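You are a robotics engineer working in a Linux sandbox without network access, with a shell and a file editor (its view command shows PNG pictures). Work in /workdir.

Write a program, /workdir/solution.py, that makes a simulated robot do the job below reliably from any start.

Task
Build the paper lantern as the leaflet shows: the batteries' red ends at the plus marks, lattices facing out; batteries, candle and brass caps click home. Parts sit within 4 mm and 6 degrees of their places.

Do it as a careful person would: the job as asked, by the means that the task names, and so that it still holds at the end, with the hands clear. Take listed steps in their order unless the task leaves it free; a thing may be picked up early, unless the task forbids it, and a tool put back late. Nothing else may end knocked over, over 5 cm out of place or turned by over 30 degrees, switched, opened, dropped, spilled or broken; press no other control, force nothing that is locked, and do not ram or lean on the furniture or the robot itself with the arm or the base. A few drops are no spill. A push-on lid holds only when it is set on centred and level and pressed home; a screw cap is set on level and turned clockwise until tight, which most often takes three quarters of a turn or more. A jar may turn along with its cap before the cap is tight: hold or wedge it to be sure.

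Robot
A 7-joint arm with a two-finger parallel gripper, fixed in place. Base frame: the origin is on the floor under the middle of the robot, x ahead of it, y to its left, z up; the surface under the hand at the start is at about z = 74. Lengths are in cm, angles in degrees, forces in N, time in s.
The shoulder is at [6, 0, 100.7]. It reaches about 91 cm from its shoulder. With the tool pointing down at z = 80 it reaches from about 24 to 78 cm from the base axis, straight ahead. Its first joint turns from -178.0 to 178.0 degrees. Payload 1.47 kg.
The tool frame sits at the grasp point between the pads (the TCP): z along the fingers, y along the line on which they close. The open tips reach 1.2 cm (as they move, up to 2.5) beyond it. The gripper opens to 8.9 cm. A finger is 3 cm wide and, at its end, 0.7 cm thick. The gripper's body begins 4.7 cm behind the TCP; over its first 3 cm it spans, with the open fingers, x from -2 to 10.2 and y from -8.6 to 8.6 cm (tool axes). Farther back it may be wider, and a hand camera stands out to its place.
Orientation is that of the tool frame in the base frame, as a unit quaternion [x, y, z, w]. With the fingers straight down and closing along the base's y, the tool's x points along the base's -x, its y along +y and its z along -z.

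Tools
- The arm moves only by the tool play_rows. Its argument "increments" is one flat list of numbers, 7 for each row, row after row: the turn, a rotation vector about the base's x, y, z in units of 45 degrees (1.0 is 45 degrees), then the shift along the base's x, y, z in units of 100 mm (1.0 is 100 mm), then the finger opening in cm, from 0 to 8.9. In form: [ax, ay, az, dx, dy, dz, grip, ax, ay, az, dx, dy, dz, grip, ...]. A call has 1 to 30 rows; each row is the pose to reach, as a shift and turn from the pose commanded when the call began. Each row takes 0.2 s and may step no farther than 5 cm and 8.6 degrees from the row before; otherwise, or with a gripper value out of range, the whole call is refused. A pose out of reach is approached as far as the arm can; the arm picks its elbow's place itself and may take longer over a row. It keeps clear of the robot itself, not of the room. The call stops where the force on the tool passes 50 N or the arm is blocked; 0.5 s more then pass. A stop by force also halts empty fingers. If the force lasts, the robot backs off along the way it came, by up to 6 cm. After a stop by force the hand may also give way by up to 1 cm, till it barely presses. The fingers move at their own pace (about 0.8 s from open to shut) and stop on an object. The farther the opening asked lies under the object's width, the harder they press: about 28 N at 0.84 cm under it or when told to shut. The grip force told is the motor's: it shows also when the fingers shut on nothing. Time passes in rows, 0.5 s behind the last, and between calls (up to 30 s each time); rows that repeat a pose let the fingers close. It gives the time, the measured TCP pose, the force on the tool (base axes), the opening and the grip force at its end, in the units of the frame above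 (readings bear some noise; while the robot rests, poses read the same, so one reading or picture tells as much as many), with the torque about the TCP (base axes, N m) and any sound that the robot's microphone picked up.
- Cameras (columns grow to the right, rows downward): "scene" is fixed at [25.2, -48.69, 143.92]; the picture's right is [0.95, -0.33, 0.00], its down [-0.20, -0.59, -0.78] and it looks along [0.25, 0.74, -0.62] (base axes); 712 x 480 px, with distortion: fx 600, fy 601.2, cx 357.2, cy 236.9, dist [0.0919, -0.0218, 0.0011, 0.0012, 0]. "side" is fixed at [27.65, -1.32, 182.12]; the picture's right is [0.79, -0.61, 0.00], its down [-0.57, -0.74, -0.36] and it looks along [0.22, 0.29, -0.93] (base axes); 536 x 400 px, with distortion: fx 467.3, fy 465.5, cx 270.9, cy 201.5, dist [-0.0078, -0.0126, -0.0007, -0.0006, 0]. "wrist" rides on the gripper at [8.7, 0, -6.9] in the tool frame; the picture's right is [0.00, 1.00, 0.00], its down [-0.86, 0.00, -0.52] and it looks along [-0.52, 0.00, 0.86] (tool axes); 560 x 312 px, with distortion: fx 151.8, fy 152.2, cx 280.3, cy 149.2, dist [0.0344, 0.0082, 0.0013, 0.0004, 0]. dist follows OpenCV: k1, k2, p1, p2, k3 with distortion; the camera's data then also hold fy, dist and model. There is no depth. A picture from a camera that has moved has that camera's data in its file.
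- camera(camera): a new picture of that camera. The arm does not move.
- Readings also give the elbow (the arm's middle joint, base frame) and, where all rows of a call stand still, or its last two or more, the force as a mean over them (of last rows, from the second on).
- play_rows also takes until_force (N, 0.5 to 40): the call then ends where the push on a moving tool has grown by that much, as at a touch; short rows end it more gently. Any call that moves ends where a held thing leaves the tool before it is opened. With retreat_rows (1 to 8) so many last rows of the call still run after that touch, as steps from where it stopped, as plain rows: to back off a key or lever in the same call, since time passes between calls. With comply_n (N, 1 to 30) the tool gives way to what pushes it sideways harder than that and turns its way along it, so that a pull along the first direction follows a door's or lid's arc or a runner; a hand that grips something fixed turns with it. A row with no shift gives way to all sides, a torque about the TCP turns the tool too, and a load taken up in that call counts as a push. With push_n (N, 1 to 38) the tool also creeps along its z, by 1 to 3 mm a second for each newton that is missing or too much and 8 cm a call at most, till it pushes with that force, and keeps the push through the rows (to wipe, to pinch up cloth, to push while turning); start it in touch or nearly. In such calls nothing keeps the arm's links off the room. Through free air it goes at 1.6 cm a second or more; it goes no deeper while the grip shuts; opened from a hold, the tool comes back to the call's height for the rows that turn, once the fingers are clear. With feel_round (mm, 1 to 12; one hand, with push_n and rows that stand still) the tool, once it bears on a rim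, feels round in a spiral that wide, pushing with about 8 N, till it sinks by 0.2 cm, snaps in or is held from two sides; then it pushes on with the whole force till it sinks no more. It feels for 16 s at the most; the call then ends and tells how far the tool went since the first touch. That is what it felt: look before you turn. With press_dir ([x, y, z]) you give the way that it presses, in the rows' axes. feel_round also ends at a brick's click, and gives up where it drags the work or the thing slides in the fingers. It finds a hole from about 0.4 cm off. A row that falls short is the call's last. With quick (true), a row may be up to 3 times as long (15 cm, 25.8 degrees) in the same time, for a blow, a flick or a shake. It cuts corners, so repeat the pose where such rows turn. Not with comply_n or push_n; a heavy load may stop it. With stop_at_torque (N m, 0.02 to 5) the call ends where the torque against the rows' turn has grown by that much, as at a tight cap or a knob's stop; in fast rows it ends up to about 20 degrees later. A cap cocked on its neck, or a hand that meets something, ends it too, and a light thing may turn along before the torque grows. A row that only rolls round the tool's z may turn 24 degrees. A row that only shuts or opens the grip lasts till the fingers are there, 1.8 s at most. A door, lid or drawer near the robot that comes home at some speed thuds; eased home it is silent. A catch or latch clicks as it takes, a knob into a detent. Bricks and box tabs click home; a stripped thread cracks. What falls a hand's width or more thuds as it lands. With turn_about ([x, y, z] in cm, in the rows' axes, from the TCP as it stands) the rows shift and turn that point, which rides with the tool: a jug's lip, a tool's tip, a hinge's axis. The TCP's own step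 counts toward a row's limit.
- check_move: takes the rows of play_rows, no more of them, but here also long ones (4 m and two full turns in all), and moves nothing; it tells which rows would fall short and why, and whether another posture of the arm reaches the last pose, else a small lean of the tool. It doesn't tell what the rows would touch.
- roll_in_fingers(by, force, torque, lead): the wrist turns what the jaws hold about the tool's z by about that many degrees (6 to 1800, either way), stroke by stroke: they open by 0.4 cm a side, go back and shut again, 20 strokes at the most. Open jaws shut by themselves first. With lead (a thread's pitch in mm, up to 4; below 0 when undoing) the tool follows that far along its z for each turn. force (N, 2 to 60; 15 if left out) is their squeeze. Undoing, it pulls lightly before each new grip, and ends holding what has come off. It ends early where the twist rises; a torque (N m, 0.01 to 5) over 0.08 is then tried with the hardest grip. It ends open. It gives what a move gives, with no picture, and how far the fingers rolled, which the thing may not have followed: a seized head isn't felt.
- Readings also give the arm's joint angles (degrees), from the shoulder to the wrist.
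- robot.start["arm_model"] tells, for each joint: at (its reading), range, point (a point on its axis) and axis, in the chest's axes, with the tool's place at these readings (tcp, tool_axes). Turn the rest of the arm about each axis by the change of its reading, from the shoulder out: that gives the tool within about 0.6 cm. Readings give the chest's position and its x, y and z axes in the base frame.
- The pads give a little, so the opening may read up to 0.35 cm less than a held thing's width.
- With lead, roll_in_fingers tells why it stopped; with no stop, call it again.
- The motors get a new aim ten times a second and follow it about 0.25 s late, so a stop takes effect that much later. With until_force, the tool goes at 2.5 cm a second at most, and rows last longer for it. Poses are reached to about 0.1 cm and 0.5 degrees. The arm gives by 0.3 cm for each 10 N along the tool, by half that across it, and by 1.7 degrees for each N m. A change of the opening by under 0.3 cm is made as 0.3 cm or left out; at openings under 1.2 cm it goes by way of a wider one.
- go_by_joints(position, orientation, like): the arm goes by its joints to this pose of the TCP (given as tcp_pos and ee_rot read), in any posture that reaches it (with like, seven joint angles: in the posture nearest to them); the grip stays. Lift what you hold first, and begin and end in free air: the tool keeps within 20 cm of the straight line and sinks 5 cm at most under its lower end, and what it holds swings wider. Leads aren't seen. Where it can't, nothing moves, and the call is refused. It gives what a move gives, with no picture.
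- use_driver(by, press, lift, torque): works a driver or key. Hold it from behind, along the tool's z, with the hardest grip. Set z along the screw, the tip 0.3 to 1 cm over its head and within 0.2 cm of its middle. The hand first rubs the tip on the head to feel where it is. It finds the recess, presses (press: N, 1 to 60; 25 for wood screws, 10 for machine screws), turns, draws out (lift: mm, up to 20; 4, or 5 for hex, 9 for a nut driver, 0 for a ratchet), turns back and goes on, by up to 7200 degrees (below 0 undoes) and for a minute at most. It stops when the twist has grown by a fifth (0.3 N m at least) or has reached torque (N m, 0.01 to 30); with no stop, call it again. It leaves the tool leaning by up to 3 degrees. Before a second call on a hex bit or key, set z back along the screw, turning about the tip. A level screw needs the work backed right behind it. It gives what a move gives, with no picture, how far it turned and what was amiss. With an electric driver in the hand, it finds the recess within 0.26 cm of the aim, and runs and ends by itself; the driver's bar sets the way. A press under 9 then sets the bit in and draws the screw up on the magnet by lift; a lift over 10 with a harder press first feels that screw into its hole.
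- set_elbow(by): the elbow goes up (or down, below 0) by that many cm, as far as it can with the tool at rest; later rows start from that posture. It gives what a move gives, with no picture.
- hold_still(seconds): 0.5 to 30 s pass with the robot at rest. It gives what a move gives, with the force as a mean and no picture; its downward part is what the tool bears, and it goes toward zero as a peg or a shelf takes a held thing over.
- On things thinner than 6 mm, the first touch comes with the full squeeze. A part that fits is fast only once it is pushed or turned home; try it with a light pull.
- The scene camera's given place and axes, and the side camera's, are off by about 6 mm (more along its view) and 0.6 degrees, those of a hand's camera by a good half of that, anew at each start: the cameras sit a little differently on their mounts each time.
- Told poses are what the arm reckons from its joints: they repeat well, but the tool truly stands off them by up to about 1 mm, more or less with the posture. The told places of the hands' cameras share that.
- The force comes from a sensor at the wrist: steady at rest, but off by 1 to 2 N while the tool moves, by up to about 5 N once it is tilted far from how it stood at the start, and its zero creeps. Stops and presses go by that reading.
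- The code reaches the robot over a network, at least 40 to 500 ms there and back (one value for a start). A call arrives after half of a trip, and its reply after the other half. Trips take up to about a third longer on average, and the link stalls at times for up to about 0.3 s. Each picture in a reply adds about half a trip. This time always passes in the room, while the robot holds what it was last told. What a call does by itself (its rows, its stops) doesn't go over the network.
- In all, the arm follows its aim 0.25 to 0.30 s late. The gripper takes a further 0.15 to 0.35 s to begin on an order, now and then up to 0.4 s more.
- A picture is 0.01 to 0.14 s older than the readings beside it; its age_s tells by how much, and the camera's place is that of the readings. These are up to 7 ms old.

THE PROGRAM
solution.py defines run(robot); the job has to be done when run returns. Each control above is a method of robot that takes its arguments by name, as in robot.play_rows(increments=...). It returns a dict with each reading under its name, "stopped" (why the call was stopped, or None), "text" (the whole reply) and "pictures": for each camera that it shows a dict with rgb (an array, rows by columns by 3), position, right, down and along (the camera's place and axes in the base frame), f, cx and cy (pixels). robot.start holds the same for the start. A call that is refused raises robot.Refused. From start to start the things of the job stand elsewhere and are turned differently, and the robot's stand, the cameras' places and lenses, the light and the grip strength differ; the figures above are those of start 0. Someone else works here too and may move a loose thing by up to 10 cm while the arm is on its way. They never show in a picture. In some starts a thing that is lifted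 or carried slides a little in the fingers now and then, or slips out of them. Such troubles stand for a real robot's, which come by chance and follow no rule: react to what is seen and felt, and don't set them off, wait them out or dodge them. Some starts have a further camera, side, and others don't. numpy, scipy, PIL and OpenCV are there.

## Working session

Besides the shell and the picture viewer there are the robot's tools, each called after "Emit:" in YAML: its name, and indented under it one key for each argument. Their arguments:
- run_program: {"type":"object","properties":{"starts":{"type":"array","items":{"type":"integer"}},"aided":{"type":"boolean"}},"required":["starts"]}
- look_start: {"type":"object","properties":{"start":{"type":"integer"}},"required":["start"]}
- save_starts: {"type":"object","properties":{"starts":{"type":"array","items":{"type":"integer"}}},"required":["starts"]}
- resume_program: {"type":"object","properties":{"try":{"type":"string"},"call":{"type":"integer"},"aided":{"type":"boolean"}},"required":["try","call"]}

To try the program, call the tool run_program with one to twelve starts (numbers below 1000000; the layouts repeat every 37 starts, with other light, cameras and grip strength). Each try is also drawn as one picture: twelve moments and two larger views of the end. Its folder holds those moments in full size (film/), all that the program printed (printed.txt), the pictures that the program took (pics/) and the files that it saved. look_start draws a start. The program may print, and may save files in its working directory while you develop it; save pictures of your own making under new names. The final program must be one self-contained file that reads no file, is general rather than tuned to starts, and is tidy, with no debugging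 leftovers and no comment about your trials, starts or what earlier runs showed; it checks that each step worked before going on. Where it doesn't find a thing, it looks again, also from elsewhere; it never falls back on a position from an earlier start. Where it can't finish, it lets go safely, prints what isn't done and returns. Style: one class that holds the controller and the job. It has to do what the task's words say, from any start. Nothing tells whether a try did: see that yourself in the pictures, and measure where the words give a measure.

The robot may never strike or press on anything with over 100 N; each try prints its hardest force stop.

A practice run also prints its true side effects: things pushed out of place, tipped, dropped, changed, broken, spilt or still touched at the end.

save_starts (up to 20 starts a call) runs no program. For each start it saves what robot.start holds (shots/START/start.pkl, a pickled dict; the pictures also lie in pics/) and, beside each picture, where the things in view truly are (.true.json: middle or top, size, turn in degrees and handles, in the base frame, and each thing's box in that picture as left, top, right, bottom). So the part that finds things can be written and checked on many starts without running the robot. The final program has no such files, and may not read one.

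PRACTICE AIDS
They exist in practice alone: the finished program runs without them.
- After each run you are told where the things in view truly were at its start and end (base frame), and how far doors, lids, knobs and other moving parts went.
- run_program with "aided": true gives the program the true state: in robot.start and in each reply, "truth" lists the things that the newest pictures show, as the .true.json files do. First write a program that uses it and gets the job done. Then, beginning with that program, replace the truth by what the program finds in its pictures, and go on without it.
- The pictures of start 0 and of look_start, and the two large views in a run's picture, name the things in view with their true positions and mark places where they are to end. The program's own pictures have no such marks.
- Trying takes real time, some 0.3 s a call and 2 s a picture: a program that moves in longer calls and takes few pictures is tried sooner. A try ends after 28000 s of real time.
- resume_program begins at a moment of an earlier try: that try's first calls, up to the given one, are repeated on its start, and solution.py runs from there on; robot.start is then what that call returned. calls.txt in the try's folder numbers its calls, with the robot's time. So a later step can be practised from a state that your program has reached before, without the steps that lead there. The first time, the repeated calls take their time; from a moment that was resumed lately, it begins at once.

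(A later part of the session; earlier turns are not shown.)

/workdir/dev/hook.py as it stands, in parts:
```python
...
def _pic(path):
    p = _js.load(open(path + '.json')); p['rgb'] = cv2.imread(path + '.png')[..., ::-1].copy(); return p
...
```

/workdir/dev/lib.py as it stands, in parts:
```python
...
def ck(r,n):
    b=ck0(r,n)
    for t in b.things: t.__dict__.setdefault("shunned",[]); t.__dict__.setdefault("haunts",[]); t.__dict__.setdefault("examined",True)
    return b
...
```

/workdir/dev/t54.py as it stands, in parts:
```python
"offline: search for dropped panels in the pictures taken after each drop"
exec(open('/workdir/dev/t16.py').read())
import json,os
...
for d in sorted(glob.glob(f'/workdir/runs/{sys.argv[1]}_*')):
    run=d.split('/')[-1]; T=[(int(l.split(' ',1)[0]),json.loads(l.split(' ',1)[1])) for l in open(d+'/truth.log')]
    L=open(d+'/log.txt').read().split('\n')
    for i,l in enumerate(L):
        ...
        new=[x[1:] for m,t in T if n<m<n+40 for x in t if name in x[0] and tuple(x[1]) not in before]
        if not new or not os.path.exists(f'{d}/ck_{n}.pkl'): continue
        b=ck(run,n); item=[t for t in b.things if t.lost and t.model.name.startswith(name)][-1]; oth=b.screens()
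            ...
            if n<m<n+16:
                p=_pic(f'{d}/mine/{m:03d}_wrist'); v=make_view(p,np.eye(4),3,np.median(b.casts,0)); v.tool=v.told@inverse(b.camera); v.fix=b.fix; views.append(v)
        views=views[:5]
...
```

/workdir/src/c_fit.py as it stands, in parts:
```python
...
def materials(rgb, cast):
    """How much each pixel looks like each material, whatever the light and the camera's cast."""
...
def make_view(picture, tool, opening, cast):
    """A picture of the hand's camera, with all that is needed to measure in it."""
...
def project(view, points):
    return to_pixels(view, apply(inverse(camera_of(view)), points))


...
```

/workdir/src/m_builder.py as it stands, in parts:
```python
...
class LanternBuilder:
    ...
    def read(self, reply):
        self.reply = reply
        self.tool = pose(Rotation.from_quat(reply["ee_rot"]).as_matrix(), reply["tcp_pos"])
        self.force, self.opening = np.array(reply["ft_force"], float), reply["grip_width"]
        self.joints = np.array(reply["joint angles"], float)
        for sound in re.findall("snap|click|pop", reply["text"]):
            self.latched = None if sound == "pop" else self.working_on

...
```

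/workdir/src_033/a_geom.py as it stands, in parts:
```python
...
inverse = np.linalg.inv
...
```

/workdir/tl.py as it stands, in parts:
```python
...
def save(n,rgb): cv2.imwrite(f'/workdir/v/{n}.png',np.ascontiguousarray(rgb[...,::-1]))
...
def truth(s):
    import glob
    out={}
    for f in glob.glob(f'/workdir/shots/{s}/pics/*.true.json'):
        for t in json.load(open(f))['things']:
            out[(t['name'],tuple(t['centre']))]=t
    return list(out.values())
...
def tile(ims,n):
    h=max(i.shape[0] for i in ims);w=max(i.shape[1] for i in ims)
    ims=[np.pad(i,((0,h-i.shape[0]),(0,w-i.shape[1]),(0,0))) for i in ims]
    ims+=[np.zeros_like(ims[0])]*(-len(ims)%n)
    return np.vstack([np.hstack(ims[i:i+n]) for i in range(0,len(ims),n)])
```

```bash
cd /workdir && cat src/b_model.py && cat dev/hook.py
```

```text
# ---------------------------------------------------------------- the hand

CAMERA_PLACE = np.array([8.7, 0, -6.9])
SIGHT = unit([-0.38, 0, 0.92])
WIDEST = 8.9
HAND_BODY = [
    solid([(sx * x, sy * y, z) for x, y, z in ((2.0, 4.8, -4.6), (2.3, 5.2, -5.5), (3.7, 5.0, -13))
           for sx in (-1, 1) for sy in (-1, 1)]),
    lathe([(5.0, -13), (5.0, -30)], 10),
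    block((-5.5, -3), 2.2, (-13, -8.4))]
HAND_CAMERA = [
    solid([(x, y, z) for x, z in ((7.3, -7.6), (10.1, -5.9), (11.6, -8.5), (8.8, -10.2)) for y in (-1.6, 1.6)]),
    solid([(x, y, z) for x, z in ((8, -8.4), (9, -10), (3, -13.8), (3, -12)) for y in (-0.7, 0.7)])]
FINGER_CACHE = {}


def tip_reach(opening):
    """How far the finger tips stand beyond the TCP."""
    return np.sqrt(5.5 ** 2 - ((opening - 1.8) / 2) ** 2) - 3


def hand_solids(opening):
    """Fingers, links and body in the tool frame."""
    opening = round(opening * 20) / 20
    if opening not in FINGER_CACHE:
        y, z = opening / 2, tip_reach(opening)
        elbow_y, elbow_z = np.interp(opening, (0, 3.2, 6, 8.9), (5.1, 6.6, 7.7, 8.6)), z - 7.5
        outlines = [(1.5, [(y, z), (y + 0.7, z), (y + 0.7, z - 5), (y, z - 5)]),
                    (1.0, [(y + 0.7, z - 1.5), (y + 1.3, z - 1.5), (y + 1.3, z - 5), (y + 0.7, z - 5)]),
                    (1.6, [(y + 0.1, z - 5), (y + 1.6, z - 4.3), (elbow_y, elbow_z + 0.6),
                           (elbow_y, elbow_z - 0.8), (3, -9.5)])]
        FINGER_CACHE[opening] = [solid([(x, side * y, z) for y, z in outline for x in (-half, half)])
                                 for half, outline in outlines for side in (-1, 1)] + HAND_BODY
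    return FINGER_CACHE[opening]


# ---------------------------------------------------------------- the parts
#
# Traits of a model:
#   colours: (material, points) that tell it from other things and from itself turned round
#   face:    the same for a flat thing that has fallen over
#   plan:    (material, x span, y span, weight), how it looks from above at the height plan_z
#   lies:    the ways in which it rests on the ground under that plan
#   twins:   the turns about its z that leave it the same

ROUND = 24
TABLE = 74.0
MAT_TOP = TABLE + 0.8
CORNERS = [(6, 6), (-6, 6), (-6, -6), (6, -6)]


def spots(xs, ys, zs):
    return np.array(list(itertools.product(xs, ys, zs)), float)


def framed(material, x, y, rim):
    """The plan of a rectangle of some material with none of it round about."""
    return [(material, (-x, x), (-y, y), 1)] + [
        (material, *spans, -0.25) for side in (-1, 1)
        for spans in ((sorted((side * (x + rim), side * (x + 2 * rim))), (-y, y)),
                      ((-x, x), sorted((side * (y + rim), side * (y + 2 * rim)))))]


def turned(lies, step):
    return [turn(Z, yaw) @ T for T in lies for yaw in range(0, 360, step)]


def mat_shape(name, holders, colours):
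    """The origin lies in the top face; the holders are towards +y."""
    return shape(name, [block(14.4, 16.4, (-0.8, 0))], plain=holders, spacing=1.0, colours=colours,
                 plan=framed("pale", 14, 16, 1.2), plan_z=0.8, lies=turned([shift(z=0.8)], 90), twins=1)


def post_mat_shape():
    holders = [block((x - 1.3, x + 1.3), (4.9, 7.5), (0, 2)) for x in POST_ROW]
    cradles = [block((7.4, 12.6), (y - 0.4, y + 0.4), (0, 0.4)) for y in (-8.5, -13.5)]
    clips = [block((x - 0.3, x + 0.3), (y + side - 0.15, y + side + 0.15), (0, 1.15))
             for x in (8.1, 11.9) for y in (-8.5, -13.5) for side in (-0.88, 0.88)]
    return mat_shape("mat of the posts", holders + cradles + clips, [("timber", spots(POST_ROW, [6.2], [4, 7, 10]))])


def panel_mat_shape():
    racks = [block((x - 6.2, x + 6.2), (y - 0.9, y + 0.9), (0, 1.4)) for x in (-7.2, 7.2) for y in (0.5, 7.5)]
    return mat_shape("mat of the panels", racks, [("pink", spots([4.5, 7.2, 9.9], [0.5, 7.5], [4, 8]))])


def leaflet_shape():
    """The origin lies in the lower edge; the board leans back towards +y."""
    board = solid([(x, y + back, z) for x in (-20.5, 20.5) for y, z in ((0, 0), (14.5, 25.1)) for back in (0, 0.3)])
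    plan = [("grey", (-20, 20), (0.3, 6), 1), ("table", (-20, 20), (0.3, 6), -0.5),
            ("grey", (-20, 20), (-3, -0.5), -0.6), ("grey", (-24, -21.5), (-1, 0.5), -0.2),
            ("grey", (21.5, 24), (-1, 0.5), -0.2)]
    return shape("leaflet", [board], spacing=1.5, colours=[("grey", spots(range(-18, 19, 6), [0.4], [0.7]))],
                 plan=plan, plan_z=0, lies=[np.eye(4)], twins=1,
                 room=[solid([(x, y, z) for x in (-22.5, 22.5) for y, z in ((-0.4, 0), (13, 27), (19, 27), (19, 0))])])


def plinth_shape():
    """The origin lies in the top face; the plus marks are towards +x."""
    solids = [block(8, 8, (-2.8, 0)), lathe([(2.0, 0), (2.0, 0.7)])]
    marks = [edge for x, y in CORNERS for edge in loop(square(x, y, 0, 0.625), Z)] + loop(ring(1.6, 0.7), Z)
    for y in (-3.4, 3.4):
        solids.append(block(2.6, (y - 0.4, y + 0.4), (0, 0.4)))
        solids += [block(sorted((side * 2.62, side * 2.9)), (y - 0.5, y + 0.5), (0, 1.15)) for side in (-1, 1)]
        solids += [block((x - 0.28, x + 0.28), sorted((y + side * 0.75, y + side * 1.01)), (0, 1.15))
                   for x in (-1.9, 1.9) for side in (-1, 1)]
    colours = [("wood", spots([-5, 5], [-1, 1], [0])), ("wood", spots([-2, 2], [-6, 6], [0])),
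               ("pink", spots([3.3, 3.7], [-3.4, 3.4], [0.1]))]
    return shape("plinth", solids, marks, colours=colours, plan=framed("wood", 7.5, 7.5, 1.5), plan_z=2.8,
                 lies=turned([shift(z=2.8)], 90), twins=1)


def post_shape():
    """The origin lies in the shoulder; the grooves face +x and +y."""
    body, rim, floor = (0, 12), 0.375, 0.5
    tenon = solid(square(0, 0, 0, 0.58) + square(0, 0, -1.7, 0.58) + square(0, 0, -1.85, 0.43))
    solids = [block((-1, floor), (-1, floor), body), block((floor, 1), (-1, -rim), body),
              block((-1, -rim), (floor, 1), body), block((rim, 1), (rim, 1), body),
              lathe([(0.35, 12), (0.35, 13.9), (0.2, 14.4)], 12), tenon]
    lies = [shift(z=height) @ turn(Y, 90 + tilt) @ shift(z=-5.1) @ turn(Z, roll) for roll in (0, 90, 45)
            for tilt, height in ((0, 1), (0, 2.2), (0, 3), (-13, 2.6), (13, 2.6), (-28, 4.5), (28, 4.5))]
    return shape("post", solids, middle=(0, 0, 5.1), plan=framed("wood", 6.5, 0.8, 0.7), plan_z=1.5,
                 colours=[("timber", spots([0], [0], [2, 4, 6, 8, 10])), ("brass", spots([0], [0], [13.2, 13.8]))],
                 lies=turned(lies, 180), twins=1)


def panel_shape(name, paper):
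    """The origin lies in the lower edge; the lattice faces -y."""
    def border(inset, y=0.0):
        return loop([(a * (5.45 - inset), y, 5.9 + b * (5.9 - inset)) for a, b in np.sign(CORNERS)], np.sign(y) * Y)
    face = [(material, np.vstack([along_edge(a, b, 1.3) for a, b, _, _ in border(inset)]))
            for material, inset in ((paper, 1.35), ("timber", 0.5))]
    return shape(name, [block(5.45, 0.3, (0, 11.8))], border(1, -0.3) + border(1, 0.3), lies=[np.eye(4)], twins=1,
                 colours=[("timber", spots([-4, -2, 0, 2, 4], [0], [11.4]))], face=face)


def rail_shape():
    """The origin is the middle; the notches face +z."""
    solids = [block(8.4, 1, (-0.6, 0)), block(4.95, 1, (0, 0.6)),
              block((-8.4, -7.05), 1, (0, 0.6)), block((7.05, 8.4), 1, (0, 0.6))]
    marks = [edge for x in (-6, 6) for z, normal in ((0, Z), (-0.6, -Z))
             for edge in loop(square(x, 0, z, 0.43), normal)]
    lies = [shift(z=0.6 + 0.4 * abs(np.sin(np.radians(roll)))) @ turn(X, roll) for roll in range(0, 360, 30)]
    return shape("rail", solids, marks, colours=[("wood", spots([-7.7, -4, -2, 0, 2, 4, 7.7], [0], [0]))],
                 plan=framed("wood", 8, 0.7, 0.8), plan_z=1.2, lies=lies, twins=2)


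def roof_shape():
    """The origin lies in the plug's lower face."""
    def outline(z):
        return [(a * p, b * q, z) for p, q in ((5.6, 4.0), (4.0, 5.6)) for a in (-1, 1) for b in (-1, 1)]
    solids = [solid(square(0, 0, 0, 4.7) + square(0, 0, 0.2, 4.9) + square(0, 0, 0.6, 4.9)),
              solid(outline(0.6) + outline(0.9) + square(0, 0, 2.2, 0.9)),
              lathe([(0.88, 2.2), (0.88, 4.2), (0.5, 4.6)], 16)]
    return shape("roof", solids, plan=framed("dark", 5, 5, 1), plan_z=1,
                 lies=[np.eye(4)] + turned([shift(z=0.1) @ turn(X, 7)], 90),
                 colours=[("dark", spots([-3.5, 3.5], [-3.5, 3.5], [1.2])), ("brass", spots([0], [0], [3.2]))],
                 twins=4)


def battery_shape():
    """The origin is the middle; the red end is towards +z."""
    plan = [("red", (1.1, 2.2), (-0.4, 0.4), 0.6), ("dark", (-2.2, 0.5), (-0.4, 0.4), 0.4)]
    return shape("battery", [lathe([(0.68, -2.48), (0.68, 2.38)])], band(0.68, 0.95), spacing=0.2, middle=(0, 0, 0),
                 plan=plan, plan_z=0.7,
                 colours=[("red", spots([0], [0], [1.5, 1.9])), ("dark", spots([0], [0], [-1.8, -0.8, 0]))],
                 lies=[shift(z=0.7 + abs(tilt) / 30) @ turn(Y, 90 + tilt) for tilt in (0, -14, 14)], twins=ROUND)


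def candle_shape():
    """The origin lies in the base."""
    solids = [lathe([(1.5, 0), (1.5, 4.25)]), lathe([(0.3, 4.25), (0.44, 4.9), (0.3, 5.7), (0.1, 6.2)], 10)]
    return shape("candle", solids, middle=(0, 0, 2.1), plan=[("cream", (-1.6, 1.6), (-1.2, 1.2), 1)], plan_z=2,
                 colours=[("cream", spots([-0.7, 0.7], [-0.7, 0.7], [1, 2.5])), ("flame", spots([0], [0], [5.1, 5.5]))],
                 lies=[np.eye(4)] + turned([shift(-2.1, 0, 1.5) @ turn(Y, 90)], 45), twins=ROUND)


def cap_shape():
    """The origin lies in the open end."""
    return shape("cap", [lathe([(0.82, 0), (0.82, 1.2), (0.65, 1.55), (0.3, 1.8)], 20)], spacing=0.15,
                 plan=framed("brass", 0.5, 0.5, 1.2), plan_z=0.85,
                 colours=[("brass", spots([-0.3, 0.3], [-0.3, 0.3], [0.5, 1.1]))],
                 lies=[np.eye(4)] + turned([shift(-0.85, 0, 0.82) @ turn(Y, 90)], 45), twins=ROUND)


POST_ROW = (-9.5, -3, 3.5, 10)
POST_MAT, PANEL_MAT, LEAFLET = post_mat_shape(), panel_mat_shape(), leaflet_shape()
PLINTH, POST, RAIL, ROOF = plinth_shape(), post_shape(), rail_shape(), roof_shape()
CREAM_PANEL, RED_PANEL = PANELS = panel_shape("cream panel", "grey"), panel_shape("red panel", "red")
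BATTERY, CANDLE, CAP = battery_shape(), candle_shape(), cap_shape()
RACKED = {
    "mat of the posts": [(POST, shift(x, 6.2, 2)) for x in POST_ROW],
    "mat of the panels": [(model, shift(x, y)) for model, x in ((CREAM_PANEL, -7.2), (RED_PANEL, 7.2))
                          for y in (0.5, 7.5)]}
STOCK = [(PANEL_MAT, 1), (POST_MAT, 1), (LEAFLET, 1), (PLINTH, 1), (ROOF, 1), (RAIL, 4), (CANDLE, 1), (BATTERY, 2),
         (CAP, 4), (POST, 4), (CREAM_PANEL, 2), (RED_PANEL, 2)]


def leaflet_steps():
    """The seats, step by step as the leaflet shows them."""
    def sides(yaws, T):
        return [turn(Z, yaw) @ shift(y=-6) @ T for yaw in yaws]
    steps = [("batteries", BATTERY, [shift(0, y, 1.1) @ turn(Y, 90) for y in (-3.4, 3.4)], 0.75),
             ("candle", CANDLE, [np.eye(4)], 0.7),
             ("posts", POST, sides((0, 90, 180, 270), shift(x=-6)), 1.85),
             ("cream panels", CREAM_PANEL, sides((0, 180), np.eye(4)), 12),
             ("red panels", RED_PANEL, sides((90, 270), np.eye(4)), 12),
             ("lower rails", RAIL, sides((0, 180), shift(z=12.6)), 2.4),
             ("upper rails", RAIL, sides((90, 270), shift(z=12.6) @ turn(X, 180)), 1.8),
             ("brass caps", CAP, [shift(x, y, 13.2) for x, y in CORNERS], 1.2),
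             ("roof", ROOF, [shift(z=12.6)], 0.6)]
    return [(name, [SimpleNamespace(key=(name, k), model=model, pose=T, entry=entry, part=None, tries=0)
                    for k, T in enumerate(poses)]) for name, model, poses, entry in steps]


def way(axes, width, anchor, depth, contacts, least, cost=0.0, slant=0, thinnest=None):
    """A way to take a part: the fingers close along one of the axes (without axes: across z, or slanted that much).

    The anchor is best held that deep behind the tips; at least so many contacts must lie on the pads.
    A way with a cost only serves to move the part to where it can be taken better; the part may then
    turn between the fingers until it is at its thinnest.
    """
    return SimpleNamespace(axes=axes, width=width, anchor=np.array(anchor, float), depth=depth, contacts=contacts,
                           least=least, cost=cost, slant=slant, thinnest=thinnest or width)


def pinch(axes, width, z, depth, cost, **traits):
    """A way to take a round part by a single point of its axis."""
    return way(axes, width, (0, 0, z), depth, spots([-0.1, 0.1], [-0.1, 0.1], [z]), 4, cost, **traits)


def on_axis(low, high):
    return spots([0], [0], np.arange(low, high + 0.01, 0.1))


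FROM_TOP = way([Y], 0.6, (0, 0, 9.8), 2.5, spots(np.arange(-5, 5.1, 0.25), [0], [9.5, 10, 11.5]), 14)
POST_SIDE = np.vstack([on_axis(0.2, 11.8) + (across, across, 0) for across in (-0.6, 0, 0.6)])
RAIL_AXIS = spots(np.arange(-4.5, 4.6, 0.25), [0], [0])
RAIL_SIDE = spots(RAIL_AXIS[:, 0], [0], [-0.4, 0, 0.4])
WAYS = {
    "battery": [way(None, 1.4, (0, 0, 0), 0.4, on_axis(-2.3, 2.3), 9), pinch([Z], 5, 0, 0.45, 1.0)]
    + [way(None, 1.4, (0, 0, z), 0.4, on_axis(-2.3, 2.3), 7, 1.5) for z in (-1.5, 1.5)],
    "candle": [way(None, 3, (0, 0, 2.6), 1.0, on_axis(0.2, 4.1), 14), pinch([Z], 6.2, 3.1, 1.0, 3.0, thinnest=5.8)]
    + [way(None, 3, (0, 0, z), 1.0, on_axis(0.2, 4.1), 8, 2.0) for z in (0.8, 3.6)],
    "post": [way([X, Y], 2, (0, 0, 9.4), 1.4, on_axis(7, 11.8), 18)]
    + [way([X, Y], 2, (0, 0, z), 1.0, POST_SIDE, 30, 0.6) for z in (2, 5, 7.5, 9.5)]
    + [way(turn(Z, roll)[:3, :2].T, 2.25, (0, 0, z), 0.9, POST_SIDE, 30, 1.5)
       for z in (2, 6, 10) for roll in (-20, 20)],
    "cream panel": [FROM_TOP], "red panel": [FROM_TOP],
    "rail": [way([Y], 2, (0, 0, 0), 0.35, RAIL_SIDE, 9)]
    + [way([turn(X, side * roll)[:3, 1]], 2.3, (0, 0, 0), 0.55, RAIL_AXIS, 9, 1.0, thinnest=2)
       for roll in (11, 22, 31, 40) for side in (-1, 1)]
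    + [way([axis], width, (0, 0, 0), depth, RAIL_SIDE, 4, 1.5) for axis, width, depth in ((Y, 2, 0.1), (Z, 1.2, 0.5))],
    "cap": [way(None, 1.64, (0, 0, 0.7), 0.5, on_axis(0.1, 1.2), 7), pinch([Z], 1.8, 0.9, 0.55, 1.5)]
    + [pinch(None, 2.05, 0.75, 0.55, 2.5, slant=slant, thinnest=1.64) for slant in (22, 45, 67)],
    "roof": [way(None, 1.76, (0, 0, 3.4), 0.9, on_axis(2.4, 4.2), 11)]}
# How far a panel may lean in its rack.
LEANS = (0, -4, 4, -8, 8)
# A panel is the same either way up.
UPENDED = shift(z=11.8) @ turn(Y, 180)
# How far a part is lifted straight up to be clear of its holder.
LIFT = {"post": 2.8}
# From what lean a part that is let go falls back onto its base.
RIGHTS_ITSELF = {"cap": 24, "candle": 16, "rail": 12, "battery": 16}
# The axis that points up when a part is set aside; None lays it on its side.
RESTS = {"battery": [None], "candle": [Z, None], "cap": [Z, None], "post": [Z, None], "rail": [Z, -Z, X, -X]}
# For parts that click: the height at which the fingers press, and their opening.
PRESSING = {"battery": (0.7, 0), "candle": (4.25, 1.8), "cap": (1.8, 0)}
# The least and the most rounds of working a part into its seat.
WORKING = {"batteries": (1, 1), "candle": (0, 0), "brass caps": (0, 0)}


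# ================================================================ DEV ONLY
import pickle as _pk, time as _tm, os as _os, json as _js, traceback as _tb, io as _io
np.set_printoptions(precision=2, suppress=True, linewidth=220)
def vec(T): return np.r_[T[:3,3],np.degrees(Rotation.from_matrix(T[:3,:3]).as_rotvec())]
_NAMED = {m.name: m for m, _ in STOCK}
_NAMED.update({f'{n}#{k}': w for n, ws in WAYS.items() for k, w in enumerate(ws)})
_TRUE = {'battery': 'lantern battery', 'post': 'grooved post', 'rail': 'top rail', 'roof': 'lantern roof', 'plinth': 'lantern plinth', 'lantern': 'lantern plinth', 'cream panel': 'cream lattice panel', 'red panel': 'red lattice panel'}
_IDS = {id(v): k for k, v in _NAMED.items()}
def _pic(path):
    p = _js.load(open(path + '.json')); p['rgb'] = cv2.imread(path + '.png')[..., ::-1].copy(); return p
def _view(meta):
    if '/pics/' in meta['path']:
        import glob; want = meta['tool'][:3, 3] + meta['tool'][:3, :3] @ CAMERA_PLACE
        meta['path'] = min(glob.glob(_os.path.dirname(meta['path']) + '/*wrist.json'), key=lambda f: np.linalg.norm(_js.load(open(f))['position'] - want))[:-5]
    v = make_view(_pic(meta['path']), meta['tool'], meta['opening'], meta.get('cast', np.array([.18, .23]))); v.cast = meta.get('cast', np.array([.18, .23])); v.fix = meta['fix']; v.path = meta['path']; return v
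def _meta(v): return dict(path=v.path, tool=v.tool, opening=v.opening, fix=v.fix, cast=v.cast)
class _P(_pk.Pickler):
    def persistent_id(s, o):
        if id(o) in _IDS: return _IDS[id(o)]
        if isinstance(o, SimpleNamespace) and hasattr(o, 'smooth'): return _pk.dumps(_meta(o)).hex()
class _U(_pk.Unpickler):
    cache = {}
    def persistent_load(s, k):
        if k in _NAMED: return _NAMED[k]
        if k not in s.cache: s.cache[k] = _view(_pk.loads(bytes.fromhex(k)))
        return s.cache[k]
class _Robot:
    def __init__(s, r, n=0): s.r = r; s.n = n; s.start = r.start; s.Refused = r.Refused; s.f = open('calls.log', 'w', buffering=1); s.truth = []; s.tf = open('truth.log', 'w', buffering=1)
    def __getattr__(s, name):
        def call(**kw):
            d = getattr(s.r, name)(**kw); s.n += 1
            if name == 'camera' and d.get('truth') is not None:
                s.truth = d['truth']['things'] if isinstance(d['truth'], dict) else d['truth']
                print(s.n, _js.dumps([[t['name'], t.get('centre'), t.get('yaw'), t.get('tilt')] for t in s.truth]), file=s.tf)
            inc = kw.get('increments'); o = {k: v for k, v in kw.items() if k != 'increments'}
            extra = [l for l in d['text'].split('\n') if l.split(':')[0] not in ('time', 'tcp_pos', 'ee_rot', 'ft_force', 'ft_torque', 'grip_width', 'finger_force', 'joint angles', 'elbow', 'chest position', 'chest axes', "joints allow a turn about the tool's z of")]
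            print(s.n, d.get('time'), name, f'{len(inc)//7}r g{inc[-1]:.1f}' if inc else '', o or '', d.get('tcp_pos'), 'F', d.get('ft_force'), 'T', d.get('ft_torque'), 'w', d.get('grip_width'), d.get('finger_force'), np.round(d.get('joint angles', [])).astype(int).tolist(), ' | '.join(extra)[:260] if name != 'camera' else '', file=s.f)
            return d
        return call
class _Dev(LanternBuilder):
    def seen(s, v, picture):
        if True:
            v.cast = np.median(s.casts, 0)
            _os.makedirs('mine', exist_ok=True); v.path = f'{_os.getcwd()}/mine/{s.robot.n:03d}_wrist'; p = dict(picture)
            cv2.imwrite(v.path + '.png', np.asarray(p.pop('rgb'))[..., 2::-1]); _js.dump({k: np.asarray(x).tolist() for k, x in p.items()}, open(v.path + '.json', 'w'))
    def note(s, tag, r, *rest):
        head = f'{s.robot.n} {s.reply["time"]:.0f}s {tag}'
        if r is not None:
            s.k += 1; head += f' #{s.k} {r.model.name} s{r.score:.2f} c{r.colour:.2f} n{r.seen:.0f} at{apply(r.pose, r.model.middle)}'
            name = _TRUE.get(r.model.name); mid = apply(r.pose, (r.model.corners.min(0) + r.model.corners.max(0)) / 2 if r.model is POST else r.model.middle)
            near = min([t for t in s.robot.truth if t['name'] == name], key=lambda t: np.linalg.norm(mid - t['centre']), default=None)
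            if near:
                e = mid - near['centre']; lw = r.pose[:3, 2 if r.model is BATTERY else 0]
                head += f' err{e} yaw{(bearing(lw) - near["yaw"] + 45) % 90 - 45:.0f} t{near["tilt"]}'
            _pk.dump(dict(k=s.k, n=s.robot.n, tag=tag, model=r.model.name, pose=r.pose, views=[_meta(v) for v in r.views], things=[(t.model.name, t.pose, t.lost) for t in s.things]), s.fits); s.fits.flush()
        print(head, *rest, file=s.log)
        if tag.isupper() and s.shown < 6: s.shown += 1; print(head[:60], *rest[:1])
    def checkpoint(s, name):
        with open(f'ck_{s.robot.n}.pkl', 'wb') as f: _P(f).dump({k: v for k, v in s.__dict__.items() if k not in ('robot', 'log', 'fits', 'reply', 'base', 'shown')})
        s.note('--- ' + name, None, f'cpu {_tm.process_time():.0f}')
        if name == CONFIG.get('stop'): raise SystemExit
        if CONFIG.get('collect'):
            out = []
            for t in sorted([t for t in s.things if t.carrier is None and not is_large(t.model)], key=lambda t: bearing(middle_of(t) - SHOULDER)):
                vs = []
                try:
                    for k in range(3): vs.append(s.look_at(middle_of(t), 15 + t.model.radius / 2, earlier=vs))
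                except RuntimeError as e: s.note('TROUBLE', None, e)
                out.append((t, vs))
            with open('collect.pkl', 'wb') as f: _P(f).dump((s.things, s.table, out))
            raise SystemExit
class _Drop(_Dev):
    "practice: lets panels fall on their way"
    def mount(s, plan):
        item = s.held.item
        if getattr(item, 'drops', 0):
            item.drops -= 1; item.haunts.insert(0, (s.plinth.pose @ plan.seat.pose, None))
            goal = moved(s.plinth.pose @ plan.goal @ inverse(s.held.grip), plan.rise * Z)
            rows = route(s.place_about_axis(), to_polar(goal), s.load(), room_of(s.others()))
            ok = [k for k, T in enumerate(rows) if np.linalg.norm((T - s.plinth.pose)[:2, 3]) > 11] or [0]
            k = int(s.rng.choice(ok)); s.play(rows[:k + 1]); s.set_fingers(3); s.note('dropping', None, k, len(rows), s.tool[:3, 3])
            s.reply['text'] += 'left the tool'; s.check_hold()
        return _Dev.mount(s, plan)
    def build(s):
        if s.plinth is None: s.survey()
        s.rng = np.random.default_rng(int(abs(s.plinth.pose[0, 3]) * 1000)); steps = s.steps
        s.steps = steps[2:3]; _Dev.build(s); s.steps = steps
        for name, seats in steps[3:5]:
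            for item in sorted([t for t in s.things if t.model is seats[0].model], key=lambda t: -reach_to(middle_of(t))):
                item.__dict__.setdefault('drops', 1 + (s.rng.random() < .4))
                while item.carrier is not s.plinth and item.failures < 4:
                    s.checkpoint(name)
                    try: s.fetch(item, [seat for seat in seats if seat.part is None])
                    except RuntimeError as e:
                        s.note('trouble', None, e)
                        if s.held: raise
                        if 'no way to take' in str(e) or 'not found' in str(e): item.failures += 1
                s.note('result', None, name, item.carrier is s.plinth)
def run(robot):
    global NUMBERS
    n = 0
    if CONFIG.get('resume'): n = CONFIG['resume'][1]
    b = (_Drop if CONFIG.get('drop') else _Dev)(_Robot(robot, n)); b.k = b.shown = 0; b.base = n; b.log = open('log.txt', 'w', buffering=1); b.fits = open('fits.pkl', 'wb')
    if n:
        b.__dict__.update(_U(open(f'/workdir/runs/{CONFIG["resume"][0]}/ck_{n}.pkl', 'rb')).load()); NUMBERS = itertools.count(1000 + n * 10)
    try: b.run(); b.note('END', None, f'cpu {_tm.process_time():.0f}')
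    except SystemExit: pass
    except Exception: print(_tb.format_exc()[-900:]); print(_tb.format_exc(), file=b.log)
```

```bash
cd /workdir && cat dev/t16.py dev/lib.py | head -80; ls runs | grep 034
```

```text
exec(open('/workdir/dev/lib.py').read())
import time
def chain(t,seats,pl,things,table,n=5):
    txt=f'{t.model.name[:4]} r{np.linalg.norm(middle_of(t)[:2]-SHOULDER[:2]):.0f}'
    for k in range(n):
        t0=time.time(); p=best_plan(t,seats,pl,things,table) or best_plan(t,seats,pl,things,table,None,.15)
        if p is None: return txt+f' NONE({time.time()-t0:.0f}s) at{t.pose[:3,3]} z{t.pose[:3,2]}',None
        txt+=f' {"seat" if p.seat else "stage"}{p.cost:.1f}'+(f'({tilt_of(t.pose@p.grasp):.0f}/{tilt_of(p.place):.0f})' if p.cost>3 else '')+(f'[{time.time()-t0:.0f}s]' if time.time()-t0>6 else '')
        if p.seat: return txt,p
        t.pose=p.goal; t.moves+=1
    return txt+' LOOP',None
def scene(s):
    things,table,out=_U(open(f'/workdir/runs/016_start{s}/collect.pkl','rb')).load()
    for t in things: t.moves=0; t.shunned=[]
    for t,vs in out:
        if t.model in (BATTERY,CANDLE,CAP) and len(vs)>1:
            oth=[o for o in things if o is not t]; t.pose=identify(t.model,plan_under(t,oth),vs[:2],oth).pose
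    return things,table,next(t for t in things if t.model is PLINTH)
if sys.argv[0].endswith('t16.py'):
  for s in map(int,sys.argv[1:]):
    things,table,pl=scene(s); res=[]
    for name,seats in leaflet_steps():
        m=seats[0].model
        for t in [t for t in things if t.model is m and t.carrier is not pl and (m is not RAIL or t.pose[2,2]*seats[0].pose[2,2]>0)][:len(seats)]:
            txt,p=chain(t,seats,pl,things,table)
            if p is None or p.cost>3.5 or 'stage' in txt: res.append(txt)
            seat=p.seat if p else seats[0]; t.pose=pl.pose@seat.pose; t.carrier=pl; seats.remove(seat)
    print(s,'; '.join(res))
import sys,glob,pickle; sys.path.insert(0,'/workdir')
for _f in sorted(glob.glob('/workdir/src/*.py'))+['/workdir/dev/hook.py']: exec(compile(open(_f).read(),_f,'exec'))
from tl import save,up,tile,load,truth
np.set_printoptions(precision=2,suppress=True,linewidth=170)
def oldlog(run):
    out=[]
    for p in pickle.load(open(f'/workdir/runs/{run}/log.pkl','rb')):
        w=p['f']<200
        v=make_view(p,pose(p['R'],p['p']),p['g']); v.name=p['name']; v.wrist=w; v.truth=p.get('truth'); out.append(v)
    return out
def rundir(r): return sorted(glob.glob(f'/workdir/runs/{r}*'),key=len)[0]
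def fits(r):
    out={}; f=open(rundir(r)+'/fits.pkl','rb')
    while True:
        try: d=pickle.load(f)
        except EOFError: return out
        out[d['k']]=d
def ck(r,n):
    b=ck0(r,n)
    for t in b.things: t.__dict__.setdefault("shunned",[]); t.__dict__.setdefault("haunts",[]); t.__dict__.setdefault("examined",True)
    return b
def ck0(r,n):
    b=LanternBuilder.__new__(LanternBuilder); b.__dict__.update(_U(open(f'{rundir(r)}/ck_{n}.pkl','rb')).load()); b.note=lambda *a:None; b.__dict__.setdefault('casts',[np.array([.18,.23])]); return b
def world(d): 
    out=[thing(_NAMED[n],T) for n,T,lost in d['things'] if not lost]
    return out
def draw(view,items,k=4,others=(),pad=14,box=None,gam=.8):
    pts=[]
    for m,T in items:
        sh=visible_edges(view,m,T,others); pts.append(project(view,apply(T,m.points[sh])))
    P=np.vstack(pts) if pts else np.zeros((0,2))
    if box is None:
        Q=P if len(P) else project(view,apply(items[0][1],items[0][0].corners))
        lo=np.clip(Q.min(0)-pad,0,view.size-20).astype(int);hi=np.clip(Q.max(0)+pad,lo+20,view.size).astype(int)
    else: lo,hi=np.array(box[:2]),np.array(box[2:])
    if k>20: k=k/max(hi-lo)
    im=up((255*(view.smooth[lo[1]:hi[1],lo[0]:hi[0]].clip(0,255)/255)**gam).astype(np.uint8),k)
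    for u in P: cv2.circle(im,tuple(np.round(((u-lo+.5)*k-.5)*16).astype(int)),13,(0,255,255),-1,cv2.LINE_AA,4)
    return im
def plane(v,T,r1,r2,k,grid=1.):
    "picture of the xy plane of T"
    a,b=np.meshgrid(np.arange(r1[0],r1[1],1/k),np.arange(r2[1],r2[0],-1/k))
    m=project(v,apply(T,np.dstack([a,b,0*a]))).astype(np.float32)
    im=cv2.remap(v.smooth,m,None,cv2.INTER_CUBIC).clip(0,255);im=(255*(im/255)**.7).astype(np.uint8)
    for x in np.arange(np.ceil(r1[0]/grid),r1[1]/grid)*grid:
        for y in np.arange(np.ceil(r2[0]/grid),r2[1]/grid)*grid: cv2.circle(im,(int(round((x-r1[0])*k)),int(round((r2[1]-y)*k))),2 if x%1==0 and y%1==0 else 1,(0,255,255) if x and y else (255,0,255),-1)
    return im
def rayd(v,uv):
    K=np.array([[v.focal[0],0,v.centre[0]],[0,v.focal[1],v.centre[1]],[0,0,1]])
    n=cv2.undistortPointsIter(np.array(uv,float).reshape(-1,1,2),K,v.dist,None,None,(3,50,1e-9))[:,0]
    return unit(np.c_[n,np.ones(len(n))]@camera_of(v)[:3,:3].T)
def onz(v,uv,z):
034_start83
034_start84
034_start85
034_start86
034_start87
034_start88
```

```bash
cd /workdir && cat src/a_geom.py
```

```text
"""Builds the paper lantern.

Lengths are in cm, angles in degrees and forces in N. A pose is a 4 x 4 matrix.
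Every part has a model made of convex solids. The models are fitted to the edges
in the pictures, and they keep the hand clear of everything that has been seen.
"""
import contextlib
import itertools
import re
from types import SimpleNamespace

import cv2
import numpy as np
from scipy.spatial import ConvexHull, cKDTree
from scipy.spatial.transform import Rotation

X, Y, Z = np.eye(3)
inverse = np.linalg.inv


# ---------------------------------------------------------------- poses

def unit(v):
    v = np.asarray(v, float)
    return v / np.maximum(np.linalg.norm(v, axis=-1, keepdims=True), 1e-12)


def pose(rotation=None, place=(0, 0, 0)):
    T = np.eye(4)
    if rotation is not None:
        T[:3, :3] = rotation
    T[:3, 3] = place
    return T


def shift(x=0.0, y=0.0, z=0.0):
    return pose(None, (x, y, z))


def turn(axis, angle):
    return pose(Rotation.from_rotvec(unit(axis) * np.radians(angle)).as_matrix())


def moved(T, by):
    return shift(*by) @ T


def nudge(v):
    """The pose given by a shift and a rotation vector in degrees."""
    return pose(Rotation.from_rotvec(np.radians(v[3:])).as_matrix(), v[:3])


def apply(T, points):
    return np.asarray(points, float) @ T[:3, :3].T + T[:3, 3]


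def rotation_between(A, B):
    """The rotation vector, in degrees and base axes, that leads from A to B."""
    return np.degrees(Rotation.from_matrix(B[:3, :3] @ A[:3, :3].T).as_rotvec())


def apart(A, B):
    """The distance and the angle between two poses."""
    return np.linalg.norm(A[:3, 3] - B[:3, 3]), np.linalg.norm(rotation_between(A, B))


def blend(A, B, share):
    T = nudge(np.r_[0, 0, 0, share * rotation_between(A, B)]) @ A
    T[:3, 3] = A[:3, 3] + share * (B[:3, 3] - A[:3, 3])
    return T


def bearing(v):
    return np.degrees(np.arctan2(v[1], v[0]))


def angle_between(a, b):
    return np.degrees(np.arccos(np.clip(unit(a) @ unit(b), -1, 1)))


def flat(x, y, z, yaw):
    return shift(x, y, z) @ turn(Z, yaw)


def hand_pose(place, heading, pitch=0.0):
    """Fingers down with the camera towards the heading; pitch swings the fingers that way."""
    return flat(*place, heading) @ turn(X, 180) @ turn(Y, pitch)


# ---------------------------------------------------------------- shapes

def along_edge(a, b, spacing):
    count = max(1, round(np.linalg.norm(b - a) / spacing))
    return a + (np.arange(count)[:, None] + 0.5) / count * (b - a)


def solid(corners):
    """A convex solid: its planes, its edges with the normals on either side, and points on them."""
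    corners = np.unique(np.round(np.asarray(corners, float), 6), axis=0)
    hull = ConvexHull(corners)
    edges = []
    for face, others in enumerate(hull.neighbors):
        for k, other in enumerate(others):
            n1, n2 = hull.equations[face, :3], hull.equations[other, :3]
            if other > face and n1 @ n2 < 0.99999:
                edges.append((*corners[np.delete(hull.simplices[face], k)], n1, n2))
    _, distinct = np.unique(np.round(hull.equations, 3) + 0.0, axis=0, return_index=True)
    middle = (corners.min(0) + corners.max(0)) / 2
    corners = corners[hull.vertices]
    return SimpleNamespace(corners=corners, planes=hull.equations[distinct], edges=edges, middle=middle,
                           radius=np.linalg.norm(corners - middle, axis=1).max(),
                           skin=np.vstack([corners] + [along_edge(a, b, 0.5) for a, b, _, _ in edges]))


def block(xs, ys, zs):
    """A box; a single number stands for that much to either side."""
    spans = [(-s, s) if np.isscalar(s) else s for s in (xs, ys, zs)]
    return solid(list(itertools.product(*spans)))


def ring(radius, z, count=24):
    a = np.arange(count) * 2 * np.pi / count
    return np.c_[radius * np.cos(a), radius * np.sin(a), np.full(count, z)]


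def lathe(profile, count=24):
    """A round solid about z, from pairs of radius and height."""
    return solid(np.vstack([ring(r, z, count) for r, z in profile]))


def placed(T, body):
    return SimpleNamespace(planes=body.planes @ inverse(T), middle=apply(T, body.middle), radius=body.radius)


def loop(points, normal):
    """A closed line drawn on a face."""
    points = np.asarray(points, float)
    return [(a, b, normal, normal) for a, b in zip(points, np.roll(points, -1, 0))]


def band(radius, z):
    """A line drawn round a cylinder."""
    starts = ring(radius, z)
    ends = np.roll(starts, -1, 0)
    normals = unit((starts + ends) * (1, 1, 0))
    return list(zip(starts, ends, normals, normals))


def square(x, y, z, half):
    return [(x - half, y - half, z), (x + half, y - half, z), (x + half, y + half, z), (x - half, y + half, z)]


def depth_in(body, points):
    """How far points lie inside a solid; below zero outside."""
    return -(points @ body.planes[:, :3].T + body.planes[:, 3]).max(-1)


def shape(name, solids, marks=(), plain=(), spacing=0.3, middle=None, **traits):
    """A model, with points spread along the edges that its solids leave in the open.

    marks are further edges; plain solids take up room but have no edges worth looking for.
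    """
    rows = []
    for owner, edges in [(body, body.edges) for body in solids] + [(None, marks)]:
        for a, b, n1, n2 in edges:
            points = along_edge(a, b, spacing)
            free = np.ones(len(points), bool)
            for body in solids:
                if owner is not None and body is not owner:
                    for n, m in ((n1, n2), (n2, n1)):
                        free &= depth_in(body, points + 0.01 * (n - unit(m - (m @ n) * n))) < 0
            sharp = owner is None or n1 @ n2 < 0.7
            rows += [np.r_[p, (b - a) / len(points), n1, n2, sharp] for p in points[free]]
    rows = np.array(rows)
    solids = [*solids, *plain]
    corners = np.vstack([body.corners for body in solids])
    middle = (corners.min(0) + corners.max(0)) / 2 if middle is None else np.array(middle, float)
    return SimpleNamespace(name=name, solids=solids, corners=corners, middle=middle,
                           radius=np.linalg.norm(corners - middle, axis=1).max(),
                           points=rows[:, :3], steps=rows[:, 3:6], n1=rows[:, 6:9], n2=rows[:, 9:12],
                           sharp=rows[:, 12] > 0, **traits)


def joined(base, parts):
    """A model with the edges and solids of further ones, given as (model, pose), added to it."""
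    whole, parts = SimpleNamespace(**vars(base)), [(base, np.eye(4)), *parts]
    whole.solids = [placed(T, body) for model, T in parts for body in model.solids]
    whole.points = np.vstack([apply(T, model.points) for model, T in parts])
    whole.sharp = np.concatenate([model.sharp for model, _ in parts])
    for name in ("steps", "n1", "n2"):
        setattr(whole, name, np.vstack([getattr(model, name) @ T[:3, :3].T for model, T in parts]))
    whole.radius = np.linalg.norm(whole.points - base.middle, axis=1).max()
    return whole


def blocked(solids, eye, points, grow=0.0):
    """Which points the solids hide from the eye; all in the solids' frame."""
    rays = points - eye
    lengths = np.linalg.norm(rays, axis=1)
    rays = rays / lengths[:, None]
    hidden = np.zeros(len(points), bool)
    for body in solids:
        to = body.middle - eye
        near = np.flatnonzero((to @ to - (rays @ to) ** 2 < (body.radius + 2 * abs(grow)) ** 2) & ~hidden)
        if len(near):
            rate = rays[near] @ body.planes[:, :3].T
            rate[np.abs(rate) < 1e-9] = 1e-9
            t = (grow - body.planes[:, :3] @ eye - body.planes[:, 3]) / rate
            enter = np.where(rate < 0, t, 0).max(1)
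            leave = np.minimum(np.where(rate > 0, t, np.inf).min(1), lengths[near])
            hidden[near] = enter < leave
    return hidden
```

```bash
cd /workdir && cat > dev/t55.py <<'EOF'
"views + paper masks after a practice drop"
exec(open('/workdir/dev/t16.py').read())
import json,os
def drops(batch,only=()):
  for d in sorted(glob.glob(f'/workdir/runs/{batch}_*')):
    run=d.split('/')[-1]; T=[(int(l.split(' ',1)[0]),json.loads(l.split(' ',1)[1])) for l in open(d+'/truth.log')]
    L=open(d+'/log.txt').read().split('\n'); s=run.split('start')[1]
    for i,l in enumerate(L):
        if ' dropping ' not in l: continue
        n=int(l.split()[0]); name=[x for x in L[:i] if ' plan ' in x][-1].split()[3]
        if only and f'{s}:{n}' not in only: continue
        before={tuple(x[1]) for m,t in T if m<n for x in t if name in x[0]}
        new=[x[1:] for m,t in T if n<m<n+40 for x in t if name in x[0] and tuple(x[1]) not in before]
        if not new or not os.path.exists(f'{d}/ck_{n}.pkl'): continue
        b=ck(run,n); item=[t for t in b.things if t.lost and t.model.name.startswith(name)][-1]
        views=[]
        for m,t in T:
            if n<m<n+16:
                p=_pic(f'{d}/mine/{m:03d}_wrist'); v=make_view(p,np.eye(4),3,np.median(b.casts,0)); v.tool=v.told@inverse(b.camera); v.fix=b.fix; views.append(v)
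        if views: yield f'{s}:{n}',b,item,views[:5],new[0]
if sys.argv[0].endswith('t55.py'):
  ims=[]
  for tag,b,item,views,new in drops(sys.argv[1],sys.argv[2:]):
    for v in views[:3]:
        c=project(v,np.array([new[0]]))[0]; lo=np.clip(c-(60,60),0,(440,192)).astype(int); sl=np.s_[lo[1]:lo[1]+120,lo[0]:lo[0]+120]
        a=up(v.smooth[sl].clip(0,255).astype(np.uint8),2); cv2.putText(a,tag,(3,16),0,.55,(255,255,255),2)
        ims+=[a,up(np.dstack([v.materials['timber'][sl],v.materials[item.model.face[0][0]][sl],v.materials['wood'][sl]]),2)]
  save('t1',tile(ims,6))
EOF
python dev/t55.py 034 83:361 84:109 83:106 85:163
```

```text
(no output)
```

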